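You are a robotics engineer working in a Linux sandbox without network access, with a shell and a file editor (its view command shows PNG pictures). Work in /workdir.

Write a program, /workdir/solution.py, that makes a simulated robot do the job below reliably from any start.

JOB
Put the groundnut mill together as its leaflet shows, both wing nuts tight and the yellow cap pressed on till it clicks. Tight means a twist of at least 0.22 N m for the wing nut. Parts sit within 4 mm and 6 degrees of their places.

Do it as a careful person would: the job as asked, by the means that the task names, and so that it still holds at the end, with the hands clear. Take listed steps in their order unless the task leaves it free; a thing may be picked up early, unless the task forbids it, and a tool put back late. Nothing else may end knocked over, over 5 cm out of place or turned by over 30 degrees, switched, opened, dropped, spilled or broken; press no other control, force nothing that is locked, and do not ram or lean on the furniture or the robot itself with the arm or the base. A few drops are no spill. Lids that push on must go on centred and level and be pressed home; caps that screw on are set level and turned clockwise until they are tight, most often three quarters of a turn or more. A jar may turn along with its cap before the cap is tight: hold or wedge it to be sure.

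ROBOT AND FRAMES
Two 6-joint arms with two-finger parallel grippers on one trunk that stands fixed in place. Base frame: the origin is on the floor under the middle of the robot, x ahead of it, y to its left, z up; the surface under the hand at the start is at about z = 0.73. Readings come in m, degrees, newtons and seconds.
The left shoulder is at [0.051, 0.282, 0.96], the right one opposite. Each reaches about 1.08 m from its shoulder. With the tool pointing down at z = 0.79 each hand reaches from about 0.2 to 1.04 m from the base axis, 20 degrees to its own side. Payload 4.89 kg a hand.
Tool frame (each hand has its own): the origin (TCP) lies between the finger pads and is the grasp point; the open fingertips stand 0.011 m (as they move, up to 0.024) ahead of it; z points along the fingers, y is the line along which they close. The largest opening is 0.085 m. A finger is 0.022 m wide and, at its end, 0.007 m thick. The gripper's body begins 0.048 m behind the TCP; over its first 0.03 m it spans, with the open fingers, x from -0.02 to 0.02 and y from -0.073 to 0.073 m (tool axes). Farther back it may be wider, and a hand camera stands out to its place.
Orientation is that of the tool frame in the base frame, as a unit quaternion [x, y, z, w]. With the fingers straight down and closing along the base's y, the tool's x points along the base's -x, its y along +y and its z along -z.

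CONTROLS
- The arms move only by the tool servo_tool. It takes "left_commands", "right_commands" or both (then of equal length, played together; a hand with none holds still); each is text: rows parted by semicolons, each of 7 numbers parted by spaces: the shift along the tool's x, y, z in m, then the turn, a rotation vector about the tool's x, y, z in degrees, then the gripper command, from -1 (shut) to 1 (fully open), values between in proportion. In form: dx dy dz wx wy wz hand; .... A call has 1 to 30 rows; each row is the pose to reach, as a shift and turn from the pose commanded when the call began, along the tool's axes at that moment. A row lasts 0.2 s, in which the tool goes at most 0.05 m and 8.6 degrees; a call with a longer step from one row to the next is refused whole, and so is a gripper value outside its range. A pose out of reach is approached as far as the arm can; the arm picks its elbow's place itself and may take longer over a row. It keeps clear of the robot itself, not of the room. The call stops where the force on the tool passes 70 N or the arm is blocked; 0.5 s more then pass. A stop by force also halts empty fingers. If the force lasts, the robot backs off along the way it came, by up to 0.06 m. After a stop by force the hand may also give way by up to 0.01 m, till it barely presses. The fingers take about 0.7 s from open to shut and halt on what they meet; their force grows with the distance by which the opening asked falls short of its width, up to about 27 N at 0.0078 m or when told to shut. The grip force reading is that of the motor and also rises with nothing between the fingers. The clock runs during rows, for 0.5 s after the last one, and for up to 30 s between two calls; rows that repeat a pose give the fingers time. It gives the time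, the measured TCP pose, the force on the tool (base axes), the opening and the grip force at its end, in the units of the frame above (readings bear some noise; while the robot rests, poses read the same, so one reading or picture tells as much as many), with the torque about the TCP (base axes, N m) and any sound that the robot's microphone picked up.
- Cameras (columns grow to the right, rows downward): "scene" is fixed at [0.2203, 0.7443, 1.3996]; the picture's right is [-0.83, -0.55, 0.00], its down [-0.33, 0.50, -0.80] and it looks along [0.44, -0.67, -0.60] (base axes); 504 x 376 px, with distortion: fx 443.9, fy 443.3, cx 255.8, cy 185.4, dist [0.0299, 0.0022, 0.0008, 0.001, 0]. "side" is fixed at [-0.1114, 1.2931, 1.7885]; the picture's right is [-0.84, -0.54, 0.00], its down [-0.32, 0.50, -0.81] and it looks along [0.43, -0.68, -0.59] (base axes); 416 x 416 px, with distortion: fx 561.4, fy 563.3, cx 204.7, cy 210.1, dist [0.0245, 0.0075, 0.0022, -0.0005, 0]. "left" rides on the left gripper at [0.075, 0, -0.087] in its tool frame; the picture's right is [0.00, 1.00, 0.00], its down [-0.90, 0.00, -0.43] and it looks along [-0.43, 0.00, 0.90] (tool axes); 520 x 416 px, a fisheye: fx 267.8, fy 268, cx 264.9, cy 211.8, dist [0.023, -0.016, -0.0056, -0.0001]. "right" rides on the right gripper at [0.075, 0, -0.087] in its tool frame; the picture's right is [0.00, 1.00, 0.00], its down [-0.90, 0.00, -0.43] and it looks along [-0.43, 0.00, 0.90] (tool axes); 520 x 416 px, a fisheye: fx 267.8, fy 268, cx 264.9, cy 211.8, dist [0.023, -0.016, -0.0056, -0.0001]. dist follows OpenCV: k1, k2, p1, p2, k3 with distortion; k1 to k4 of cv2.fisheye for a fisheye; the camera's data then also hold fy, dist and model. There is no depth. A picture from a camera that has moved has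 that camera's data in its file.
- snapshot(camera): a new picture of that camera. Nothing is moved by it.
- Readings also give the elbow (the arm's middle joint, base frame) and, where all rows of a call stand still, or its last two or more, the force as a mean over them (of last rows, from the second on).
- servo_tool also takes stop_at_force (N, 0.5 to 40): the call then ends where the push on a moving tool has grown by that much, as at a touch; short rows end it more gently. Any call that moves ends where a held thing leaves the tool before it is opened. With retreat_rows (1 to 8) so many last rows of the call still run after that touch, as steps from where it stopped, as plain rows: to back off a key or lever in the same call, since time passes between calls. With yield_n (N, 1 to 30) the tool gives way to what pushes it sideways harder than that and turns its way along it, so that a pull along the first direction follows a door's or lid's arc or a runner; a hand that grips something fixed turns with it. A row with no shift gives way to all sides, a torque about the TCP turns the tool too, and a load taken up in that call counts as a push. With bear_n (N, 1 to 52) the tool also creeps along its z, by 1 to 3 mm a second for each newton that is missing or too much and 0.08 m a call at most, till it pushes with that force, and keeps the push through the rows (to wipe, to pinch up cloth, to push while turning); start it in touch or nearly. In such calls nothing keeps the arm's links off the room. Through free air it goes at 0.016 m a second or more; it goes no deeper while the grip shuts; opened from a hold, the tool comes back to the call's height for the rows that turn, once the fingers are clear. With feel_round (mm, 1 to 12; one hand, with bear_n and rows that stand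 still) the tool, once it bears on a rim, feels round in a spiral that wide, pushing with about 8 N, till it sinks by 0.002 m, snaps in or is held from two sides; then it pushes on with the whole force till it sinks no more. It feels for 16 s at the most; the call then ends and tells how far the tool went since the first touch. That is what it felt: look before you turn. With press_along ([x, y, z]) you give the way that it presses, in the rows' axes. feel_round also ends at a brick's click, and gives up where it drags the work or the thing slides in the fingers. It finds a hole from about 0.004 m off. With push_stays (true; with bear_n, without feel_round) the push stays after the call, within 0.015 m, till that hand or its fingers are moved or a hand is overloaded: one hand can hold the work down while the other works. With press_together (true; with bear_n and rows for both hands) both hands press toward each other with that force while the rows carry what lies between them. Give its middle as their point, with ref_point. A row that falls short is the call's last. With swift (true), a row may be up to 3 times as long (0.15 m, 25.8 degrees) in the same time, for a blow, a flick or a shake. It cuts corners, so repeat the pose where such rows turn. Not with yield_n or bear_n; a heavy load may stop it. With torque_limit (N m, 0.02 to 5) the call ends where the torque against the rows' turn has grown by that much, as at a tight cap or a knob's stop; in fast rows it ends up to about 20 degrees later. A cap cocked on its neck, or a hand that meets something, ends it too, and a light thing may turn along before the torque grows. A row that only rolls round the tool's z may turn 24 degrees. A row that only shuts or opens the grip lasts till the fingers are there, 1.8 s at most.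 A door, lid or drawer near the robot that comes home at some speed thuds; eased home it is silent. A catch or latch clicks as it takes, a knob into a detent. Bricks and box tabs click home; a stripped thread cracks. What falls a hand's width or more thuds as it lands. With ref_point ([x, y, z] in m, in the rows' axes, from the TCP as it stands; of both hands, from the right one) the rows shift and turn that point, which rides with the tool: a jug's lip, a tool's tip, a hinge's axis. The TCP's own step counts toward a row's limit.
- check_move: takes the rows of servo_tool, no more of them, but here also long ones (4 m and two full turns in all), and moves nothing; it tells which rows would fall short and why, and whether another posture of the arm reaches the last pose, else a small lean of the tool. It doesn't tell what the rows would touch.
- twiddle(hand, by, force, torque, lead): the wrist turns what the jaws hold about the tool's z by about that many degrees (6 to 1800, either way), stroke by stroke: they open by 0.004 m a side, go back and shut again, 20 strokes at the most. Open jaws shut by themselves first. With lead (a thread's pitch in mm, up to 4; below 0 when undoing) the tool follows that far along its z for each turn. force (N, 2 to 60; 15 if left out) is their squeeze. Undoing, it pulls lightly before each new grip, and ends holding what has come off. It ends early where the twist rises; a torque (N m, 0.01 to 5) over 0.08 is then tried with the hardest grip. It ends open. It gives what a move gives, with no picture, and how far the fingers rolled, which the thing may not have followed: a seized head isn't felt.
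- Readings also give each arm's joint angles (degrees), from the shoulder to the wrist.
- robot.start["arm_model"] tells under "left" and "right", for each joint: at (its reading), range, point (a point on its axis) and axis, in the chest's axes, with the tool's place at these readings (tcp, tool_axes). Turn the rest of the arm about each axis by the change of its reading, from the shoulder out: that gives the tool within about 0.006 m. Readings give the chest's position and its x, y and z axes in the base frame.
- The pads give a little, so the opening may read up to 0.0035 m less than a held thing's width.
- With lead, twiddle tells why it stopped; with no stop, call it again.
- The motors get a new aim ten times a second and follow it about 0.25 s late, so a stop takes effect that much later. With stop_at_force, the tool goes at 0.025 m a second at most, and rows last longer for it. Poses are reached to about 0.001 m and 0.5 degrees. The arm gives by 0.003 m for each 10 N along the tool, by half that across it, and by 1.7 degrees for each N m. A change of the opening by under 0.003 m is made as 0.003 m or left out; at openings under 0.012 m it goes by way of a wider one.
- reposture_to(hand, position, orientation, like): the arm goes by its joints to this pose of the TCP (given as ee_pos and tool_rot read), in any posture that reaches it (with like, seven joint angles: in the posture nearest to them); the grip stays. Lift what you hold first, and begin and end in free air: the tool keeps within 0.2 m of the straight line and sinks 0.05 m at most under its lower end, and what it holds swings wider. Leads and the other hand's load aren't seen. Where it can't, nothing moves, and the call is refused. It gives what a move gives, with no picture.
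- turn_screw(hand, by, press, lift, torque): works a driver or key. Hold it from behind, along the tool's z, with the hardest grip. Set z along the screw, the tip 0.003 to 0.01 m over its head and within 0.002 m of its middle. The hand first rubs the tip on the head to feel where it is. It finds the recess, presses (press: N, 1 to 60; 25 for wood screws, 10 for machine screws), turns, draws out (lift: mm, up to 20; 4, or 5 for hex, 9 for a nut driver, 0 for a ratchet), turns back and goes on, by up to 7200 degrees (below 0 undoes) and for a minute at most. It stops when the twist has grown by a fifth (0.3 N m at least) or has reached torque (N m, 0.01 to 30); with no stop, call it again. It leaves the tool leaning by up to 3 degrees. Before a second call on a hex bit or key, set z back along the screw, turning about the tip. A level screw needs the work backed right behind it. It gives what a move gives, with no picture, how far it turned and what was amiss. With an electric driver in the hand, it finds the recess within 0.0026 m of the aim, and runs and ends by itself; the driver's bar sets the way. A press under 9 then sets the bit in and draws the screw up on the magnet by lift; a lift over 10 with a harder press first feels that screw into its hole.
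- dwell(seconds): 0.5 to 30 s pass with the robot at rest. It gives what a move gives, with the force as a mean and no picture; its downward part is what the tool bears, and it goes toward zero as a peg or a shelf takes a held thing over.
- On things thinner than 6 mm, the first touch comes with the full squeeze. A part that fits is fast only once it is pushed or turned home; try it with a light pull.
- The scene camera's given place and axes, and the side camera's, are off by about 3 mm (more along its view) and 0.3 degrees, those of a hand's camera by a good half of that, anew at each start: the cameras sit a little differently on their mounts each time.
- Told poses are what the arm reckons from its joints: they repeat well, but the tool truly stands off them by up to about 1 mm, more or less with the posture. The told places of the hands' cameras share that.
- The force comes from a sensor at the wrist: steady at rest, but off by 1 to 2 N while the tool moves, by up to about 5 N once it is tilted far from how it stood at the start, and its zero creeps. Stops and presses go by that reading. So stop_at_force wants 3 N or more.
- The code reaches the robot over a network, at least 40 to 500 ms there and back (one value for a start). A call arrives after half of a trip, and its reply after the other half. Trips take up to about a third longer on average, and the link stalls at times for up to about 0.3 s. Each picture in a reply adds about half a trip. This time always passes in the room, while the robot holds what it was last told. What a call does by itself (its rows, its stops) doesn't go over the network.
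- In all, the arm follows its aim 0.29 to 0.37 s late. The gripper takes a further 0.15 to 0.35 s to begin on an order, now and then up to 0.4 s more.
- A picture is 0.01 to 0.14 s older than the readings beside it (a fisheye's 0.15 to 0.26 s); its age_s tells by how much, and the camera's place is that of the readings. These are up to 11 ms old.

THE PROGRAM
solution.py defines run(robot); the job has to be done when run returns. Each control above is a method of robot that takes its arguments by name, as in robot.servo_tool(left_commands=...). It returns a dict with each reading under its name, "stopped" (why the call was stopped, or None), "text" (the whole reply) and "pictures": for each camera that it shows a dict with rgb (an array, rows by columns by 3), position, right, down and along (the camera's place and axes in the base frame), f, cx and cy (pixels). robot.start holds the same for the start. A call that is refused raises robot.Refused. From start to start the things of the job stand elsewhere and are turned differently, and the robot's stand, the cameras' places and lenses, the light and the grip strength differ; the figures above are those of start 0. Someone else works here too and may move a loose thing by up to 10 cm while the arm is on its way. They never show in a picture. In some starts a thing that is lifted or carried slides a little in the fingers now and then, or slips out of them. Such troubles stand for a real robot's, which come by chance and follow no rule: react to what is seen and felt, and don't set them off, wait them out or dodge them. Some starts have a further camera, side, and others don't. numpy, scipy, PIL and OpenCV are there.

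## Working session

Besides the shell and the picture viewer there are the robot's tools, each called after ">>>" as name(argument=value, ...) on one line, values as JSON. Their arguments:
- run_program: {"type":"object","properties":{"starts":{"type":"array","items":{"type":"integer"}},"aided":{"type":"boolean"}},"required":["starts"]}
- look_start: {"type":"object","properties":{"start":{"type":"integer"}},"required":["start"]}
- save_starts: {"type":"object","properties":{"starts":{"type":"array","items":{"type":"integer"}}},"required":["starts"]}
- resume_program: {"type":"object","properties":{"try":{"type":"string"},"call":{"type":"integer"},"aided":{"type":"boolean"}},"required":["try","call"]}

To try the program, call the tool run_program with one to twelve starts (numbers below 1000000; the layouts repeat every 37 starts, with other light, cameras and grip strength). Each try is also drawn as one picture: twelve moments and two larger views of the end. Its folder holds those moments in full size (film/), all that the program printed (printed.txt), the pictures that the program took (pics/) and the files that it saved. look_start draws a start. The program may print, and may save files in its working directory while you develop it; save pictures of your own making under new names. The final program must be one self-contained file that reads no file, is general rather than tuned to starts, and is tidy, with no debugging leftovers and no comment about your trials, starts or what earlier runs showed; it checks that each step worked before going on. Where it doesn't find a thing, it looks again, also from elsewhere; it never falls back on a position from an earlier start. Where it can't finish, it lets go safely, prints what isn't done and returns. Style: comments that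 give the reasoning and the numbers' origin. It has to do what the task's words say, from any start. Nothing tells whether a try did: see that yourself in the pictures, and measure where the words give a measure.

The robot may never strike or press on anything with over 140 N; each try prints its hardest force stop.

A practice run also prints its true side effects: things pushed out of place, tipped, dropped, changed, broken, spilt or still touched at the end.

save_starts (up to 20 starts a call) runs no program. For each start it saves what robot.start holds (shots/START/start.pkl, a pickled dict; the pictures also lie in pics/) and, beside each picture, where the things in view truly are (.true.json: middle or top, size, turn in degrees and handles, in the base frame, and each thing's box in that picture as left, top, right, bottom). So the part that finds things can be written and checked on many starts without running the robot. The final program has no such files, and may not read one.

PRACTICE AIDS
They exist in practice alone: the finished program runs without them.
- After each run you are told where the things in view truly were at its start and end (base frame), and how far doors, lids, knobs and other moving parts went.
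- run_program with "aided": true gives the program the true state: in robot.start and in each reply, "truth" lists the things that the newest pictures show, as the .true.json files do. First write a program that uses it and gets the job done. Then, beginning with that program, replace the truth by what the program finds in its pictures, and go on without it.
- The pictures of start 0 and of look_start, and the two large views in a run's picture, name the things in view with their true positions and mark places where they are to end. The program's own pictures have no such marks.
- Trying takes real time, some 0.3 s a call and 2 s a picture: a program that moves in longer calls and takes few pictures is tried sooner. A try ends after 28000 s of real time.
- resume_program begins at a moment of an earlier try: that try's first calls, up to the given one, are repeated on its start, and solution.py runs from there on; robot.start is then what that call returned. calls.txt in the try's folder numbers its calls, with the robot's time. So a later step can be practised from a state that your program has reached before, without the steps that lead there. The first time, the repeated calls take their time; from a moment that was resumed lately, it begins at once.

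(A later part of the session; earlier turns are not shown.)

>>> run_program(starts=[451,445,447,448,450,453,456,480], aided=true)

```text
start 451: the program ran to its end; ended at 1914 s after 953 calls; force stops 0; side effects: none; picture: runs/057_start451/film.png
truly, at the start (base frame, m): mill base middle [0.865, 0.075, 0.823], turned -90.0 degrees; paste pan middle [0.896, 0.291, 0.747], turned 37.0 degrees; spindle bush middle [0.962, 0.157, 0.748], turned -124.0 degrees; mill spindle middle [0.914, -0.145, 0.843], turned -89.0 degrees; grinding burr middle [0.643, 0.217, 0.737], turned 135.0 degrees; feed worm middle [0.729, 0.218, 0.75], turned -123.0 degrees; post spacer middle [0.705, 0.118, 0.762], turned 113.0 degrees; post spacer middle [0.968, 0.013, 0.762], turned 144.0 degrees; post spacer middle [0.924, -0.038, 0.762], turned 9.0 degrees; post spacer middle [0.726, 0.069, 0.774], turned -127.0 degrees; grinding plate middle [0.749, 0.072, 0.736], turned -89.0 degrees; mill hopper middle [0.749, 0.325, 0.76], turned 84.0 degrees; mill bridge middle [0.647, 0.066, 0.736], turned -98.0 degrees; mill crank middle [0.687, -0.093, 0.759], turned -99.0 degrees; wing nut middle [0.997, 0.089, 0.739], turned -8.0 degrees; wing nut middle [0.813, -0.124, 0.739], turned 141.0 degrees
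truly, at the end (base frame, m): mill base middle [0.865, 0.075, 0.823], turned -90.0 degrees; paste pan middle [0.866, 0.075, 0.761], turned 22.0 degrees; spindle bush middle [0.865, 0.075, 0.767], turned -121.0 degrees; mill spindle middle [0.865, 0.075, 0.852], turned -88.0 degrees; grinding burr middle [0.865, 0.075, 0.798], turned 93.0 degrees; feed worm middle [0.865, 0.075, 0.826], turned -148.0 degrees; post spacer middle [0.865, 0.143, 0.776], turned 116.0 degrees; post spacer middle [0.866, 0.007, 0.853], turned 143.0 degrees; post spacer middle [0.866, 0.143, 0.853], turned 22.0 degrees; post spacer middle [0.866, 0.007, 0.776], turned -123.0 degrees; grinding plate middle [0.865, 0.075, 0.814], turned -90.0 degrees; mill hopper middle [0.865, 0.075, 0.841], turned 68.0 degrees; mill bridge middle [0.866, 0.075, 0.891], turned -90.0 degrees; mill crank middle [0.687, -0.093, 0.759], turned -99.0 degrees; wing nut middle [0.997, 0.089, 0.739], turned -8.0 degrees; wing nut middle [0.865, 0.007, 0.906], turned 124.0 degrees
Trying again: the bush is not where it was.
Trying again: the bridge slipped out of the fingers.
Trying again: the wing nut cannot be taken.
Trying again: the wing nut cannot be taken.
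Trying again: the wing nut cannot be taken.
Trying again: there is no way to put the wing nut in.
Trying again: the wing nut cannot be taken.
Trying again: the wing nut cannot be taken.
Trying again: the wing nut is not to be seen.
Trying again: the wing nut is not to be seen.
Not done, because the wing nut is not to be seen. Still to mount: wing nut, crank, cap

start 445: the program ran to its end; ended at 1325 s after 575 calls; force stops 0; side effects: none; picture: runs/057_start445/film.png
truly, at the start (base frame, m): mill base middle [0.799, 0.258, 0.823], turned 59.0 degrees; paste pan middle [0.83, 0.467, 0.747], turned 14.0 degrees; spindle bush middle [0.582, 0.365, 0.748], turned -87.0 degrees; mill spindle middle [0.842, 0.043, 0.843], turned -102.0 degrees; grinding burr middle [0.586, 0.49, 0.737], turned -98.0 degrees; feed worm middle [0.549, 0.104, 0.75], turned -135.0 degrees; post spacer middle [0.667, 0.126, 0.762], turned -109.0 degrees; post spacer middle [0.686, 0.235, 0.746], turned 87.0 degrees; post spacer middle [0.674, -0.063, 0.762], turned 21.0 degrees; post spacer middle [0.896, -0.061, 0.762], turned -19.0 degrees; grinding plate middle [0.631, 0.192, 0.736], turned -92.0 degrees; mill hopper middle [0.695, 0.465, 0.76], turned -17.0 degrees; mill bridge middle [0.544, 0.242, 0.736], turned -84.0 degrees; mill crank middle [0.608, -0.003, 0.759], turned -91.0 degrees; wing nut middle [0.722, 0.088, 0.739], turned 100.0 degrees; wing nut middle [0.539, 0.043, 0.739], turned -7.0 degrees
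truly, at the end (base frame, m): mill base middle [0.799, 0.258, 0.823], turned 60.0 degrees; paste pan middle [0.799, 0.258, 0.761], turned -1.0 degrees; spindle bush middle [0.799, 0.258, 0.767], turned -102.0 degrees; mill spindle middle [0.799, 0.258, 0.852], turned -121.0 degrees; grinding burr middle [0.799, 0.258, 0.799], turned -119.0 degrees; feed worm middle [0.799, 0.258, 0.826], turned -120.0 degrees; post spacer middle [0.833, 0.317, 0.776], turned -92.0 degrees; post spacer middle [0.765, 0.2, 0.776], turned -131.0 degrees; post spacer middle [0.764, 0.2, 0.853], turned 36.0 degrees; post spacer middle [0.834, 0.317, 0.853], turned 41.0 degrees; grinding plate middle [0.799, 0.259, 0.814], turned -120.0 degrees; mill hopper middle [0.799, 0.259, 0.841], turned -31.0 degrees; mill bridge middle [0.799, 0.259, 0.891], turned -120.0 degrees; mill crank middle [0.777, 0.221, 0.952], turned -121.0 degrees; wing nut middle [0.833, 0.317, 0.906], turned 93.0 degrees; wing nut middle [0.765, 0.2, 0.906], turned -12.0 degrees
The mill is together.

start 447: the program ran to its end; ended at 1362 s after 580 calls; force stops 0; side effects: none; picture: runs/057_start447/film.png
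truly, at the start (base frame, m): mill base middle [0.768, 0.185, 0.823], turned -93.0 degrees; paste pan middle [0.842, 0.38, 0.747], turned -62.0 degrees; spindle bush middle [0.891, 0.146, 0.748], turned -41.0 degrees; mill spindle middle [0.804, -0.037, 0.843], turned -88.0 degrees; grinding burr middle [0.552, 0.414, 0.737], turned -126.0 degrees; feed worm middle [0.53, -0.002, 0.75], turned 28.0 degrees; post spacer middle [0.619, 0.247, 0.762], turned 33.0 degrees; post spacer middle [0.653, 0.194, 0.762], turned -8.0 degrees; post spacer middle [0.911, 0.027, 0.762], turned 127.0 degrees; post spacer middle [0.844, -0.035, 0.774], turned -111.0 degrees; grinding plate middle [0.62, 0.245, 0.736], turned -89.0 degrees; mill hopper middle [0.666, 0.434, 0.76], turned 170.0 degrees; mill bridge middle [0.55, 0.175, 0.736], turned -90.0 degrees; mill crank middle [0.635, 0.041, 0.759], turned 174.0 degrees; wing nut middle [0.607, 0.094, 0.739], turned -17.0 degrees; wing nut middle [0.688, -0.082, 0.739], turned -32.0 degrees
truly, at the end (base frame, m): mill base middle [0.768, 0.185, 0.823], turned -93.0 degrees; paste pan middle [0.768, 0.184, 0.761], turned -80.0 degrees; spindle bush middle [0.768, 0.185, 0.767], turned -45.0 degrees; mill spindle middle [0.768, 0.184, 0.852], turned -92.0 degrees; grinding burr middle [0.768, 0.185, 0.799], turned -151.0 degrees; feed worm middle [0.768, 0.184, 0.826], turned 24.0 degrees; post spacer middle [0.765, 0.117, 0.776], turned 14.0 degrees; post spacer middle [0.772, 0.253, 0.776], turned 4.0 degrees; post spacer middle [0.772, 0.253, 0.853], turned 138.0 degrees; post spacer middle [0.764, 0.117, 0.853], turned -100.0 degrees; grinding plate middle [0.768, 0.185, 0.814], turned -93.0 degrees; mill hopper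 middle [0.768, 0.185, 0.841], turned 150.0 degrees; mill bridge middle [0.768, 0.185, 0.891], turned -93.0 degrees; mill crank middle [0.766, 0.141, 0.952], turned -92.0 degrees; wing nut middle [0.764, 0.117, 0.906], turned -32.0 degrees; wing nut middle [0.772, 0.253, 0.906], turned -31.0 degrees
The mill is together.

start 448: the program ran to its end; ended at 1518 s after 651 calls; force stops 0; side effects: none; picture: runs/057_start448/film.png
truly, at the start (base frame, m): mill base middle [0.798, 0.169, 0.823], turned -93.0 degrees; paste pan middle [0.919, 0.357, 0.747], turned 175.0 degrees; spindle bush middle [0.828, 0.4, 0.748], turned -90.0 degrees; mill spindle middle [0.804, -0.047, 0.843], turned -93.0 degrees; grinding burr middle [0.587, 0.444, 0.737], turned -144.0 degrees; feed worm middle [0.936, 0.131, 0.75], turned 74.0 degrees; post spacer middle [0.63, 0.187, 0.762], turned 7.0 degrees; post spacer middle [0.66, 0.123, 0.762], turned -27.0 degrees; post spacer middle [0.873, 0.05, 0.762], turned 17.0 degrees; post spacer middle [0.909, 0.055, 0.762], turned 57.0 degrees; grinding plate middle [0.685, 0.175, 0.736], turned -90.0 degrees; mill hopper middle [0.72, 0.347, 0.76], turned -120.0 degrees; mill bridge middle [0.6, 0.175, 0.736], turned -90.0 degrees; mill crank middle [0.666, -0.025, 0.759], turned 78.0 degrees; wing nut middle [0.912, -0.049, 0.739], turned 148.0 degrees; wing nut middle [0.557, -0.024, 0.739], turned 120.0 degrees
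truly, at the end (base frame, m): mill base middle [0.798, 0.169, 0.823], turned -93.0 degrees; paste pan middle [0.798, 0.17, 0.761], turned 158.0 degrees; spindle bush middle [0.798, 0.169, 0.767], turned -104.0 degrees; mill spindle middle [0.798, 0.169, 0.852], turned -94.0 degrees; grinding burr middle [0.798, 0.169, 0.799], turned -155.0 degrees; feed worm middle [0.799, 0.169, 0.826], turned 86.0 degrees; post spacer middle [0.801, 0.237, 0.776], turned 38.0 degrees; post spacer middle [0.795, 0.101, 0.776], turned -22.0 degrees; post spacer middle [0.795, 0.101, 0.853], turned 13.0 degrees; post spacer middle [0.801, 0.237, 0.853], turned 70.0 degrees; grinding plate middle [0.798, 0.169, 0.814], turned -93.0 degrees; mill hopper middle [0.798, 0.17, 0.841], turned -139.0 degrees; mill bridge middle [0.798, 0.169, 0.891], turned -93.0 degrees; mill crank middle [0.801, 0.212, 0.952], turned 86.0 degrees; wing nut middle [0.801, 0.237, 0.906], turned -168.0 degrees; wing nut middle [0.795, 0.101, 0.906], turned 103.0 degrees
Trying again: the bridge is not where it was.
The mill is together.

start 450: the program ran to its end; ended at 1552 s after 687 calls; force stops 0; side effects: none; picture: runs/057_start450/film.png
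truly, at the start (base frame, m): mill base middle [0.855, 0.003, 0.823], turned -95.0 degrees; paste pan middle [0.875, 0.27, 0.747], turned 75.0 degrees; spindle bush middle [0.623, 0.298, 0.748], turned -92.0 degrees; mill spindle middle [0.85, -0.18, 0.843], turned -90.0 degrees; grinding burr middle [0.628, 0.197, 0.737], turned 2.0 degrees; feed worm middle [0.567, 0.302, 0.75], turned 148.0 degrees; post spacer middle [0.581, 0.125, 0.762], turned -58.0 degrees; post spacer middle [0.658, -0.005, 0.774], turned -150.0 degrees; post spacer middle [0.936, -0.23, 0.762], turned 169.0 degrees; post spacer middle [0.762, -0.09, 0.762], turned -132.0 degrees; grinding plate middle [0.681, -0.023, 0.736], turned -83.0 degrees; mill hopper middle [0.735, 0.267, 0.76], turned 83.0 degrees; mill bridge middle [0.6, 0.025, 0.736], turned -90.0 degrees; mill crank middle [0.653, -0.198, 0.759], turned -179.0 degrees; wing nut middle [0.962, 0.133, 0.739], turned 7.0 degrees; wing nut middle [0.599, -0.116, 0.739], turned 59.0 degrees
truly, at the end (base frame, m): mill base middle [0.855, 0.003, 0.823], turned -95.0 degrees; paste pan middle [0.854, 0.003, 0.761], turned 55.0 degrees; spindle bush middle [0.854, 0.003, 0.767], turned -111.0 degrees; mill spindle middle [0.845, 0.002, 0.851], turned -99.0 degrees; grinding burr middle [0.868, 0.005, 0.803], turned -43.0 degrees; feed worm middle [0.855, 0.003, 0.829], turned 137.0 degrees; post spacer middle [0.848, -0.065, 0.859], turned -71.0 degrees; post spacer middle [0.848, -0.065, 0.776], turned -158.0 degrees; post spacer middle [0.861, 0.071, 0.863], turned -179.0 degrees; post spacer middle [0.861, 0.071, 0.776], turned -132.0 degrees; grinding plate middle [0.855, 0.003, 0.822], turned -95.0 degrees; mill hopper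 middle [0.847, 0.002, 0.851], turned 60.0 degrees; mill bridge middle [0.83, 0.001, 0.883], turned -96.0 degrees; mill crank middle [0.653, -0.198, 0.759], turned -179.0 degrees; wing nut middle [0.962, 0.133, 0.739], turned 7.0 degrees; wing nut middle [0.599, -0.116, 0.739], turned 59.0 degrees
Trying again: the spacer slipped out of the fingers.
Trying again: the bridge does not go in.
Trying again: the right hand met something.
Trying again: the bridge has shifted in the fingers.
Trying again: the right hand met something.
Trying again: the bridge is not to be seen.
Trying again: the bridge is not to be seen.
Trying again: the bridge is not to be seen.
Trying again: the bridge is not to be seen.
Not done, because the bridge is not to be seen. Still to mount: bridge, wing nut, wing nut, crank, cap

start 453: the program ran to its end; ended at 1586 s after 690 calls; force stops 0; side effects: none; picture: runs/057_start453/film.png
truly, at the start (base frame, m): mill base middle [0.81, 0.109, 0.823], turned -98.0 degrees; paste pan middle [0.856, 0.317, 0.747], turned -92.0 degrees; spindle bush middle [0.585, 0.167, 0.748], turned 83.0 degrees; mill spindle middle [0.825, -0.146, 0.843], turned -86.0 degrees; grinding burr middle [0.56, 0.349, 0.737], turned -53.0 degrees; feed worm middle [0.52, 0.221, 0.75], turned 36.0 degrees; post spacer middle [0.71, -0.051, 0.762], turned 121.0 degrees; post spacer middle [0.895, -0.118, 0.762], turned -33.0 degrees; post spacer middle [0.671, -0.097, 0.762], turned 59.0 degrees; post spacer middle [0.723, -0.145, 0.762], turned 14.0 degrees; grinding plate middle [0.662, 0.151, 0.736], turned -86.0 degrees; mill hopper middle [0.742, 0.309, 0.76], turned -179.0 degrees; mill bridge middle [0.524, 0.061, 0.736],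 turned -91.0 degrees; mill crank middle [0.591, -0.029, 0.759], turned -68.0 degrees; wing nut middle [0.578, -0.156, 0.739], turned 157.0 degrees; wing nut middle [0.839, -0.02, 0.739], turned 166.0 degrees
truly, at the end (base frame, m): mill base middle [0.809, 0.109, 0.823], turned -98.0 degrees; paste pan middle [0.809, 0.11, 0.761], turned -100.0 degrees; spindle bush middle [0.809, 0.109, 0.767], turned 74.0 degrees; mill spindle middle [0.809, 0.109, 0.852], turned -96.0 degrees; grinding burr middle [0.809, 0.109, 0.799], turned -96.0 degrees; feed worm middle [0.809, 0.109, 0.826], turned 24.0 degrees; post spacer middle [0.8, 0.042, 0.853], turned 128.0 degrees; post spacer middle [0.819, 0.177, 0.853], turned -1.0 degrees; post spacer middle [0.819, 0.176, 0.776], turned 67.0 degrees; post spacer middle [0.8, 0.042, 0.776], turned 25.0 degrees; grinding plate middle [0.809, 0.109, 0.814], turned -98.0 degrees; mill hopper middle [0.809, 0.11, 0.841], turned 172.0 degrees; mill bridge middle [0.809, 0.11, 0.891], turned -98.0 degrees; mill crank middle [0.804, 0.066, 0.952], turned -96.0 degrees; wing nut middle [0.8, 0.042, 0.906], turned 128.0 degrees; wing nut middle [0.819, 0.177, 0.906], turned 155.0 degrees
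Trying again: the wing nut is not where it was.
The mill is together.

start 456: the program ran to its end; ended at 1341 s after 595 calls; force stops 0; side effects: none; picture: runs/057_start456/film.png
truly, at the start (base frame, m): mill base middle [0.729, 0.144, 0.823], turned -80.0 degrees; paste pan middle [0.818, 0.369, 0.747], turned 162.0 degrees; spindle bush middle [0.67, 0.427, 0.748], turned 109.0 degrees; mill spindle middle [0.727, -0.036, 0.843], turned -85.0 degrees; grinding burr middle [0.513, 0.349, 0.737], turned -115.0 degrees; feed worm middle [0.507, -0.031, 0.75], turned 22.0 degrees; post spacer middle [0.487, 0.158, 0.774], turned -128.0 degrees; post spacer middle [0.846, -0.06, 0.762], turned 93.0 degrees; post spacer middle [0.504, -0.149, 0.762], turned 37.0 degrees; post spacer middle [0.862, 0.195, 0.762], turned -110.0 degrees; grinding plate middle [0.584, 0.062, 0.736], turned -88.0 degrees; mill hopper middle [0.665, 0.311, 0.76], turned -169.0 degrees; mill bridge middle [0.494, 0.159, 0.736], turned -98.0 degrees; mill crank middle [0.669, -0.152, 0.759], turned 166.0 degrees; wing nut middle [0.508, -0.089, 0.739], turned 10.0 degrees; wing nut middle [0.856, -0.011, 0.739], turned 114.0 degrees
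truly, at the end (base frame, m): mill base middle [0.729, 0.144, 0.823], turned -80.0 degrees; paste pan middle [0.729, 0.143, 0.761], turned 142.0 degrees; spindle bush middle [0.729, 0.144, 0.767], turned 91.0 degrees; mill spindle middle [0.729, 0.144, 0.852], turned -138.0 degrees; grinding burr middle [0.728, 0.144, 0.799], turned -140.0 degrees; feed worm middle [0.729, 0.144, 0.826], turned 42.0 degrees; post spacer middle [0.741, 0.077, 0.776], turned -117.0 degrees; post spacer middle [0.716, 0.21, 0.776], turned 104.0 degrees; post spacer middle [0.741, 0.077, 0.853], turned 62.0 degrees; post spacer middle [0.717, 0.211, 0.853], turned -114.0 degrees; grinding plate middle [0.728, 0.144, 0.814], turned -80.0 degrees; mill hopper middle [0.728, 0.144, 0.841], turned 171.0 degrees; mill bridge middle [0.728, 0.143, 0.891], turned -80.0 degrees; mill crank middle [0.72, 0.187, 0.952], turned 101.0 degrees; wing nut middle [0.741, 0.077, 0.906], turned -2.0 degrees; wing nut middle [0.716, 0.211, 0.906], turned 100.0 degrees
The mill is together.

start 480: the program ran to its end; ended at 1395 s after 623 calls; force stops 0; side effects: none; picture: runs/057_start480/film.png
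truly, at the start (base frame, m): mill base middle [0.769, 0.066, 0.823], turned -83.0 degrees; paste pan middle [0.859, 0.33, 0.747], turned -17.0 degrees; spindle bush middle [0.635, 0.322, 0.748], turned 24.0 degrees; mill spindle middle [0.853, -0.125, 0.843], turned -77.0 degrees; grinding burr middle [0.542, 0.321, 0.737], turned 66.0 degrees; feed worm middle [0.872, 0.131, 0.75], turned 159.0 degrees; post spacer middle [0.694, 0.074, 0.748], turned -116.0 degrees; post spacer middle [0.563, -0.036, 0.762], turned 85.0 degrees; post spacer middle [0.588, -0.031, 0.739], turned -124.0 degrees; post spacer middle [0.76, -0.207, 0.762], turned 18.0 degrees; grinding plate middle [0.639, 0.036, 0.736], turned -85.0 degrees; mill hopper middle [0.668, 0.226, 0.76], turned 172.0 degrees; mill bridge middle [0.55, 0.075, 0.736], turned -90.0 degrees; mill crank middle [0.582, -0.168, 0.759], turned 38.0 degrees; wing nut middle [0.695, -0.105, 0.739], turned -120.0 degrees; wing nut middle [0.754, -0.158, 0.739], turned 94.0 degrees
truly, at the end (base frame, m): mill base middle [0.769, 0.066, 0.823], turned -83.0 degrees; paste pan middle [0.77, 0.065, 0.761], turned -40.0 degrees; spindle bush middle [0.769, 0.066, 0.767], turned 1.0 degrees; mill spindle middle [0.769, 0.066, 0.852], turned -24.0 degrees; grinding burr middle [0.77, 0.065, 0.799], turned 37.0 degrees; feed worm middle [0.769, 0.066, 0.826], turned 158.0 degrees; post spacer middle [0.778, -0.002, 0.776], turned -174.0 degrees; post spacer middle [0.777, -0.001, 0.853], turned 92.0 degrees; post spacer middle [0.762, 0.133, 0.853], turned -108.0 degrees; post spacer middle [0.762, 0.134, 0.776], turned 33.0 degrees; grinding plate middle [0.769, 0.066, 0.814], turned -83.0 degrees; mill hopper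 middle [0.769, 0.065, 0.841], turned 163.0 degrees; mill bridge middle [0.77, 0.066, 0.891], turned -83.0 degrees; mill crank middle [0.764, 0.109, 0.952], turned 96.0 degrees; wing nut middle [0.777, -0.002, 0.906], turned -148.0 degrees; wing nut middle [0.762, 0.133, 0.906], turned 63.0 degrees
The mill is together.
```

```bash
cd /workdir; grep -l "leant on" runs/057*/log.txt; grep -E "STEP|RETRY|SEATED|LOWERED|NUDGE|LOAD" runs/057_start450/log.txt | awk '$1>150 && $1<1250' | sed 's/cpu.*//; s/rot \[[^]]*\]//' | cut -c1-170 | head -90
```

```text
 170.4 LOAD bush [0.8553 0.0025 0.7997] sup 0.39 moved [-0.2 -0.  -0.1]  ERR [-0.7 -0.5 -0.3] tilt 0/0.2 why 0.39 [28] 
 176.7 LOWERED  foot 0.019 through 0.022  
 189.8 SEATED bush [0.8552 0.0031 0.7651] sup 0.42 moved [ 0.6  0.2 -1.6]  ERR [-0.8  0.1 -1.9] tilt 0/0.0 colour 0.8892 [29, 30] 
 189.8 STEP 81 advance 1 pan
 216.7 LOAD pan [0.8545 0.0041 0.8096] sup 0.56 moved [0.1 0.1 0. ]  ERR [ 0.5  0.1 -0.4] tilt 0/0.4 why 0.56 [32] 
 225.2 LOWERED  foot 0.0143 through 0.017  
 238.5 SEATED pan [0.855  0.0025 0.7605] sup 0.51 moved [-0.2 -0.9 -0.4]  ERR [-0.  -0.5 -0.5] tilt 0/0.0 colour 0.6078 [33, 34] 
 238.5 STEP 101 advance 2 spindle
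 290.9 LOAD spindle [0.8561 0.0028 0.8923] sup 0.51 moved [-0.6 -0.4  1.2]  ERR [-0.9 -0.2 -1.7] yaw 0.5 tilt 0/0.5 why 0.53 [39] 
 297.9 LOWERED  foot 0.0203 through 0.024  
 310.6 SEATED spindle [0.856  0.0025 0.851 ] sup 0.36 moved [ 0.4 -0.6 -0.4]  ERR [-0.  -0.5 -1. ] yaw 1.0 tilt 0/0.0 colour 0.4921 [40, 41] 
 310.6 SEATED spindle [0.8564 0.0018 0.8569] sup 0.31 moved [ 0.8 -1.3  5.5]  ERR [ 0.4 -1.2  4.9] yaw -4.9 tilt 0/0.2 colour 0.4726 [40, 41] 
 310.6 STEP 131 advance 3 burr
 338.4 LOAD burr [0.8573 0.0055 0.9663] sup 0.62 moved [-1.5 -0.1  2.8]  ERR [ 0.3  0.5 -1.7] yaw 0.3 tilt 0/0.6 why 0.62 [43] 
 352.5 LOWERED  foot 0.1131 through 0.1164  
 366.0 SEATED burr [0.8566 0.0029 0.7939] sup 0.33 moved [ 0.7  0.6 -4.6]  ERR [ 0.6 -0.1 -4.1] yaw 2.5 tilt 0/0.0 colour 0.9343 [44, 45] 
 366.0 SEATED burr [0.8565 0.0016 0.8086] sup 0.26 moved [ 0.6 -0.6 10.1]  ERR [ 0.5 -1.4 10.6] yaw 1.9 tilt 0/9.5 colour 0.903 [44, 45] 
 366.0 STEP 152 advance 4 worm
 401.3 LOAD worm [0.8563 0.0017 0.981 ] sup 0.57 moved [ 0.1 -0.  -0.5]  ERR [-0.7  0.7 -1. ] yaw -0.2 tilt 1/0.5 why 0.64 [48] 
 413.6 LOWERED  foot 0.1263 through 0.1295  
 426.6 SEATED worm [0.8557 0.0026 0.8242] sup 0.59 moved [-0.1  0.5 -2.1]  ERR [-0.3 -0.4 -1.8] yaw 0.4 tilt 0/0.0 colour 0.8284 [49, 50] 
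 426.6 STEP 175 advance 5 spacer
 453.7 LOAD spacer [ 0.8486 -0.0661  0.9574] sup 0.56 moved [ 0.1  0.  -0.6]  ERR [-0.4 -1.1 -0.6] tilt 1/0.1 why 0.56 [52] 
 458.3 LOWERED  foot 0.1859 through 0.0751  
 474.9 LOWERED  foot 0.0721 through 0.0751  
 487.4 SEATED spacer [ 0.8471 -0.0653  0.7753] sup 0.42 moved [-1.1  0.6 -0.6]  ERR [-1.9 -1.3 -0.7] tilt 0/0.0 colour 0.4436 [53, 54] 
 487.4 SEATED spacer [ 0.847  -0.0648  0.7807] sup 0.39 moved [-1.2  1.1  4.8]  ERR [-2.  -0.8  4.7] tilt 0/0.6 colour 0.4367 [53, 54] 
 487.4 STEP 196 advance 6 spacer
 539.0 RETRY  why the spacer slipped out of the fingers  
 539.0 STEP 212 recover 6 spacer
 630.6 STEP 264 advance 6 spacer
 705.1 LOAD spacer [0.8612 0.0713 0.957 ] sup 0.26 moved [-0.1  0.1 -0. ]  ERR [0.2 0.3 0. ] tilt 0/0.4 why 0.28 [87] 
 718.5 LOWERED  foot 0.0689 through 0.0718  
 731.7 SEATED spacer [0.8621 0.0705 0.7763] sup 0.40 moved [ 0.4 -0.9  0.4]  ERR [ 1.1 -0.5  0.3] tilt 0/0.0 colour 0.5344 [88, 89] 
 731.7 SEATED spacer [0.862  0.0703 0.7817] sup 0.40 moved [ 0.3 -1.   5.8]  ERR [ 1.  -0.7  5.7] tilt 0/0.3 colour 0.5359 [88, 89] 
 731.7 STEP 297 advance 7 plate
 757.0 LOAD plate [0.856  0.0034 0.9668] sup 0.40 moved [-0.1 -0.  -0.2]  ERR [ 0.   0.4 -0.2] yaw 0.1 tilt 0/0.3 why 0.40 [91] 
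 765.7 LOAD plate [0.8552 0.0038 0.9188] sup 0.41 moved [-0.1  0.   0.1]  ERR [ 0.2 -0.2 -0.2] yaw -0.4 tilt 0/0.1 why 0.41 [92] 
 767.7 LOAD plate [0.8554 0.0037 0.9168] sup 0.41 moved [ 0.  -0.  -0.1]  ERR [-0.6 -0.3 -0.2] yaw -0.4 tilt 0/0.1 why 0.41 [93] 
 767.7 LOWERED  foot 0.1809 through 0.128  
 773.3 LOWERED  foot 0.1245 through 0.128  
 785.6 SEATED plate [0.8553 0.0031 0.8123] sup 0.36 moved [-0.4 -0.8 -1.5]  ERR [-0.7  0.1 -1.7] yaw -0.3 tilt 0/0.0 colour 0.8559 [94, 95] 
 785.6 SEATED plate [0.855  0.0047 0.8176] sup 0.33 moved [-0.7  0.9  3.8]  ERR [-1.   1.7  3.6] yaw -0.5 tilt 0/5.3 colour 0.8456 [94, 95] 
 785.6 STEP 321 advance 8 hopper
 814.3 LOAD hopper [0.8562 0.0017 0.9927] sup 0.42 moved [ 0.4  1.5 -1.9]  ERR [ 0.2 -0.3 -1.3] tilt 4/4.5 why 0.59 [97] 
 831.5 LOWERED  foot 0.086 through 0.084  
 837.2 LOWERED  foot 0.079 through 0.084  
 850.4 SEATED hopper [0.8545 0.0028 0.841 ] sup 0.67 moved [-1.1  0.1  0.1]  ERR [-0.5 -0.2 -0. ] tilt 0/0.0 colour 0.758 [98, 99] 
 850.4 STEP 345 advance 9 spacer
 878.3 LOAD spacer [ 0.8501 -0.065   0.9568] sup 0.44 moved [-0.4  0.4  0.3]  ERR [ 0.1  0.  -0.2] tilt 0/0.4 why 0.44 [101] 
 890.3 LOWERED  foot 0.0902 through 0.093  
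 903.6 SEATED spacer [ 0.8482 -0.0637  0.8521] sup 0.47 moved [-1.5  0.7  0.2]  ERR [-0.8  0.3 -0.9] tilt 0/0.0 colour 0.5243 [102, 103] 
 903.6 STEP 365 advance 10 spacer
 955.3 LOAD spacer [0.8616 0.0691 0.9567] sup 0.58 moved [-0.2 -0.5 -0.1]  ERR [-1.4  0.1 -1.3] tilt 1/0.8 why 0.57 [108] 
 959.9 LOWERED  foot 0.185 through 0.0934  
 975.5 LOWERED  foot 0.0897 through 0.0934  
 989.8 SEATED spacer [0.8614 0.0721 0.8485] sup 0.63 moved [ 3.6  2.  -3.4]  ERR [ 0.4  0.1 -4.5] tilt 0/0.0 colour 0.494 [109, 110] 
 989.8 STEP 395 advance 11 bridge
1017.5 LOAD bridge [0.8525 0.0029 0.9663] sup 0.62 moved [-0.2 -0.1  0.9]  ERR [-0.5 -0.1 -1.7] yaw -0.3 tilt 0/0.6 why 0.62 [112] 
1027.5 LOAD bridge [0.8535 0.0025 0.9201] sup 0.63 moved [ 0.  -0.   0.2]  ERR [-0.5 -0.5 -1.9] yaw -0.4 tilt 1/0.3 why 0.63 [113] 
1029.7 LOAD bridge [0.8542 0.0027 0.9172] sup 0.63 moved [-0.1 -0.   0. ]  ERR [-0.8 -0.3 -1.8] yaw 0.4 tilt 2/1.8 why 0.63 [114] 
1029.7 LOWERED  foot 0.1813 through 0.158  
1032.5 LOWERED  foot 0.1698 through 0.158  
1034.0 LOWERED  foot 0.1696 through 0.167  
1034.0 NUDGE  why [0.     0.0667 0.4   ] [0.     0.0267 0.2   ]  
1040.0 LOAD bridge [0.8542 0.0034 0.966 ] sup 0.47 moved [-0.3 -0.   0. ]  ERR [-0.8  0.4 -2. ] yaw 0.3 tilt 5/4.2 why 0.63 [115] 
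1050.2 LOAD bridge [0.854  0.0025 0.9194] sup 0.64 moved [ 0.1 -0.  -0.1]  ERR [-0.  -0.5 -1.6] yaw -0.2 tilt 1/0.4 why 0.64 [116] 
1052.3 LOAD bridge [0.8537 0.0026 0.9178] sup 0.64 moved [-0.1 -0.   0.1]  ERR [-0.3 -0.4 -1.2] yaw -0.3 tilt 2/1.7 why 0.64 [117] 
1052.3 LOWERED  foot 0.182 through 0.158  
1054.8 LOWERED  foot 0.1724 through 0.158  
1056.4 LOWERED  foot 0.1723 through 0.167  
1056.4 NUDGE  why [ 1.   0.2 -0.7] [ 0.4     0.1067 -0.15  ]  
1058.6 RETRY  why the bridge does not go in  
1058.6 STEP 426 recover 11 bridge
1065.3 RETRY  why the right hand met something  
1065.3 STEP 430 recover 11 bridge
1072.9 SEATED bridge [0.8554 0.0023 0.8967] sup 0.38 moved [2.8 0.2 5.8]  ERR [  0.4   0.3 -13.3] yaw 0.0 tilt 9/0.0 colour 0.7215 [118, 119] 
1072.9 SEATED bridge [0.8551 0.0025 0.9055] sup 0.56 moved [ 2.4  0.5 14.7]  ERR [ 0.1  0.5 -4.5] yaw -0.0 tilt 9/8.6 colour 0.7417 [118, 119] 
1072.9 STEP 435 advance 11 bridge
1096.0 LOAD bridge [ 0.8535 -0.0009  0.9681] sup 0.11 moved [ 3.2 -1.  -1.6]  ERR [-0.5 -1.9 44.1] yaw -0.8 tilt 2/4.7 why 0.20 [121] 
1103.7 LOAD bridge [0.8511 0.0018 0.9313] sup 0.08 moved [2.3 2.  4.9]  ERR [-2.9 -0.2 19.3] yaw -1.1 tilt 9/2.9 why 0.20 [122] 
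1103.7 NUDGE  why [0.5333 0.1333 0.    ] [0.2133 0.0533 0.    ]  
1108.5 LOAD bridge [0.8506 0.0007 0.9646] sup 0.11 moved [0.3 0.  0.6]  ERR [-1.4 -1.3 38.6] yaw -2.4 tilt 1/0.4 why 0.14 [123] 
1108.5 RETRY  why the bridge has shifted in the fingers  
1108.5 STEP 451 recover 11 bridge
1119.8 RETRY  why the right hand met something  
1119.8 STEP 456 recover 11 bridge
1128.2 SEATED bridge [0.8512 0.0018 0.8897] sup 0.18 moved [-1.  -0.3 -1.1]  ERR [21.2  0.8  6.7] yaw -5.5 tilt 17/0.0 colour 0.0956 [124, 125] 
1128.2 SEATED bridge [0.8516 0.0025 0.9074] sup 0.19 moved [-0.7  0.4 16.5]  ERR [21.6  1.5 24.4] yaw 1.8 tilt 17/2.0 colour 0.0286 [124, 125] 
1218.8 STEP 514 advance 11 bridge
```

```bash
cd /workdir; grep -E "STEP|RETRY|hemmed|PLAN wing|^ +wing" runs/057_start451/log.txt | sed 's/cpu.*//' | cut -c1-150 | head -48
```

```text
   0.0 STEP 0 survey 0 bush
          wing nut [ 0.8129 -0.1239  0.7387] lean 0 ERR [-0.1  0.1 -0.3] yaw -4.7 tilt 0/0.0
          wing nut [0.9973 0.0908 0.7387] lean 0 ERR [ 0.3  1.8 -0.3] yaw 4.6 tilt 0/0.0
          hemmed [('wing nut', array([0.997, 0.091, 0.739]))]  
  82.4 STEP 54 advance 0 bush
 140.0 RETRY  why the bush is not where it was  
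 140.0 STEP 65 recover 0 bush
          wing nut [ 0.8129 -0.1239  0.7387] lean 0 ERR [-0.1  0.1 -0.3] yaw -4.7 tilt 0/0.0
          wing nut [0.9973 0.0908 0.7387] lean 0 ERR [ 0.3  1.8 -0.3] yaw 4.6 tilt 0/0.0
          hemmed [('wing nut', array([0.997, 0.091, 0.739]))]  
 220.0 STEP 117 advance 0 bush
 301.9 STEP 146 advance 1 pan
 348.6 STEP 166 advance 2 spindle
 417.1 STEP 196 advance 3 burr
 470.8 STEP 219 advance 4 worm
 540.1 STEP 247 advance 5 spacer
 589.2 STEP 268 advance 6 spacer
 641.0 STEP 289 advance 7 plate
 693.6 STEP 314 advance 8 hopper
 751.9 STEP 338 advance 9 spacer
 827.3 STEP 367 advance 10 spacer
 873.2 STEP 387 advance 11 bridge
 919.0 RETRY  why the bridge slipped out of the fingers  
 919.0 STEP 405 recover 11 bridge
          wing nut [ 0.8129 -0.1239  0.7387] lean 0 ERR [-0.1  0.1 -0.3] yaw -4.7 tilt 0/0.0
          wing nut [0.9973 0.0908 0.7387] lean 0 ERR [ 0.3  1.8 -0.3] yaw 4.6 tilt 0/0.0
          hemmed [('wing nut', array([0.997, 0.091, 0.739]))]  
 998.9 STEP 457 advance 11 bridge
1073.5 STEP 489 advance 12 wing nut
1073.5 PLAN wing nut [ 0.8129 -0.1239  0.7387] left cost 1.8/2.8 tilt 15->15 roll -17->-12 rise 0.000 goal [0.8658 0.007  0.9045]  
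1114.0 STEP 508 advance 12 wing nut
1298.4 STEP 587 advance 13 wing nut
1298.4 RETRY  why the wing nut cannot be taken  
1298.4 STEP 587 recover 13 wing nut
          wing nut [0.8651 0.0076 0.9052] lean 0 ERR [ 0.1  0.6 -0.8] yaw 0.7 tilt 0/0.0
          wing nut [0.9957 0.0897 0.7387] lean 0 ERR [-1.3  0.7 -0.3] yaw 5.7 tilt 0/0.0
          hemmed [('wing nut', array([0.996, 0.09 , 0.739]))]  
1379.2 STEP 639 advance 13 wing nut
1379.2 RETRY  why the wing nut cannot be taken  
1379.2 STEP 639 recover 13 wing nut
          wing nut [0.8656 0.0073 0.9052] lean 0 ERR [ 0.6  0.3 -0.8] yaw 0.6 tilt 0/0.0
          wing nut [0.9969 0.0898 0.7387] lean 0 ERR [-0.1  0.8 -0.3] yaw -1.0 tilt 0/0.0
          hemmed [('wing nut', array([0.997, 0.09 , 0.739]))]  
1463.0 STEP 690 advance 13 wing nut
1463.0 RETRY  why the wing nut cannot be taken  
1463.0 STEP 690 recover 13 wing nut
          wing nut [0.865  0.0079 0.9052] lean 0 ERR [ 0.   0.9 -0.8] yaw 0.7 tilt 0/0.0
          wing nut [0.997  0.0903 0.7387] lean 0 ERR [-0.   1.3 -0.3] yaw 1.2 tilt 0/0.0
```

```bash
cd /workdir; ls; wc -l src/*.py; cat off.py
```

```text
build.py
bundle.py
cam.py
col.pkl
dev.py
e1.py
exp1.py
exp2.py
exp3.py
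exp4.py
exp5.py
exp6.py
exp7.py
lg.py
lib0.py
lib1.py
o0.txt
o1.txt
off.py
p_451.py
p_bar.py
p_crank.py
p_drop.py
pics
plan_view.py
rot.pkl
runs
shots
show.py
solution.py
src
src_025
src_028
src_033
src_037
src_043
src_050
src_052
src_057
start0
summ.py
t_14.py
t_423.py
t_443.py
t_451.py
t_a.py
t_arm.py
t_b.py
t_bar.py
t_bar2.py
t_c.py
t_cal.py
t_cap.py
t_cap2.py
t_close.py
t_col.py
t_cs.py
t_dark.py
t_det.py
t_det2.py
t_f.py
t_feat.py
t_feat2.py
t_h.py
t_h2.py
t_hop.py
t_k.py
t_k2.py
t_k3.py
t_k4.py
t_k5.py
t_k6.py
t_k7.py
t_k8.py
t_k9.py
t_keep.py
t_l.py
t_lay.py
t_m.py
t_mask.py
t_mem.py
t_p.py
t_p2.py
t_p3.py
t_p4.py
t_p5.py
t_reach.py
t_reg.py
t_s.py
t_slip.py
t_sp.py
t_sp2.py
t_st.py
t_t.py
t_w.py
tools_edit.py
tools_truth.py
v
   226 src/a_shapes.py
    43 src/b_parts.py
    77 src/c_gripper.py
   233 src/d_view.py
   254 src/e_find.py
    38 src/f_stereo.py
   340 src/g_arm.py
   297 src/h_plan.py
   708 src/i_job.py
   148 src/y_debug.py
  2364 total
"""offline Job from a checkpoint"""
from dev import *
def job_at(run,call):
    S=pickle.load(open(f'/workdir/runs/{run}/states.pkl','rb'))[call]
    arms,parts={n:Arm.__new__(Arm) for n in('left','right')},{}
    def thaw(o):
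        if isinstance(o,tuple) and o and isinstance(o[0],str):
            if o[0]=='#kind': return BYNAME[o[1]]
            if o[0]=='#arm': return arms[o[1]]
            p=parts.setdefault(o[1],Part(BYNAME[o[2]],o[3])); p.studied=o[4]; return p
        return type(o)(thaw(x) for x in o) if isinstance(o,(list,set)) else o
    for d in S['arms']: vars(arms[d['name']]).update({k:thaw(v) for k,v in d.items()})
    job=Job.__new__(Job); vars(job).update({k:thaw(v) for k,v in S['job'].items()}); return job
def staging(job,part,keep=()):
    return plan_staging(job.grips(part,rough=True),part,job.relief(part),job.relief(part,also=[*keep,*job.future_mill()]),job.area)
def say(p):
    if not p: return 'none'
    g=p.grip; T=p.goal@inverse(g.held.pose)
    return '%s cost %.1f/%.1f tilt %.0f->%.0f roll %.0f->%.0f w %.3f goal %s lean %.0f'%(g.arm.name,g.cost,p.cost,180-lean(g.pose),180-lean(T),g.arm.posture(g.pose)[2],g.arm.posture(T)[2],g.width,Part(g.held.kind,p.goal).middle,lean(p.goal))
def top_map(job,name='a',extra=()):
    r=job.relief(); h=r.tops[0][260:800,260:980]; im=cv2.applyColorMap((np.sqrt(np.clip((h-TABLE)/0.25,0,1))*255).astype(np.uint8),cv2.COLORMAP_TURBO)[...,::-1].copy()
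    for a,b in job.area.convex_hull: cv2.line(im,*[tuple(int(v) for v in ((job.area.points[k]-r.CORNER)/r.CELL-260)[::-1]) for k in(a,b)],(255,255,255),1)
    for pts in extra:
        x,y=r.cells(pts); im[np.clip(x-260,0,539),np.clip(y-260,0,719)]=255
    save(name,np.ascontiguousarray(im[::-1,::-1]))
def first_job(run):
    job=job_at(run,0); sv=[r for r in records(run) if r['tag']=='survey'][0]
    V=[view_of(run,n,'keep') for n in sv['views']]
    for name in ('left','right'): calibrate([v for v in V if v.arm.name==name])
    job.surveys=1; job.take_stock(V); job.active=job.arms[1]; return job
def zoom_map(job,centre,name='a',extra=(),half=0.1):
    r=job.relief(); c=r.cells(np.array([centre])); n=int(half/r.CELL); x,y=c[0][0],c[1][0]
    h=r.tops[0][x-n:x+n,y-n:y+n]; im=cv2.applyColorMap((np.sqrt(np.clip((h-TABLE)/0.15,0,1))*255).astype(np.uint8),cv2.COLORMAP_TURBO)[...,::-1].copy()
    im=cv2.resize(im,None,fx=5,fy=5,interpolation=cv2.INTER_NEAREST)
    for pts in extra:
        for p in pts: cv2.circle(im,tuple(int(v) for v in (((p[:2]-r.CORNER)/r.CELL-(x-n,y-n))*5)[::-1]),1,(255,255,255),-1)
    save(name,np.ascontiguousarray(im[::-1,::-1]))
```

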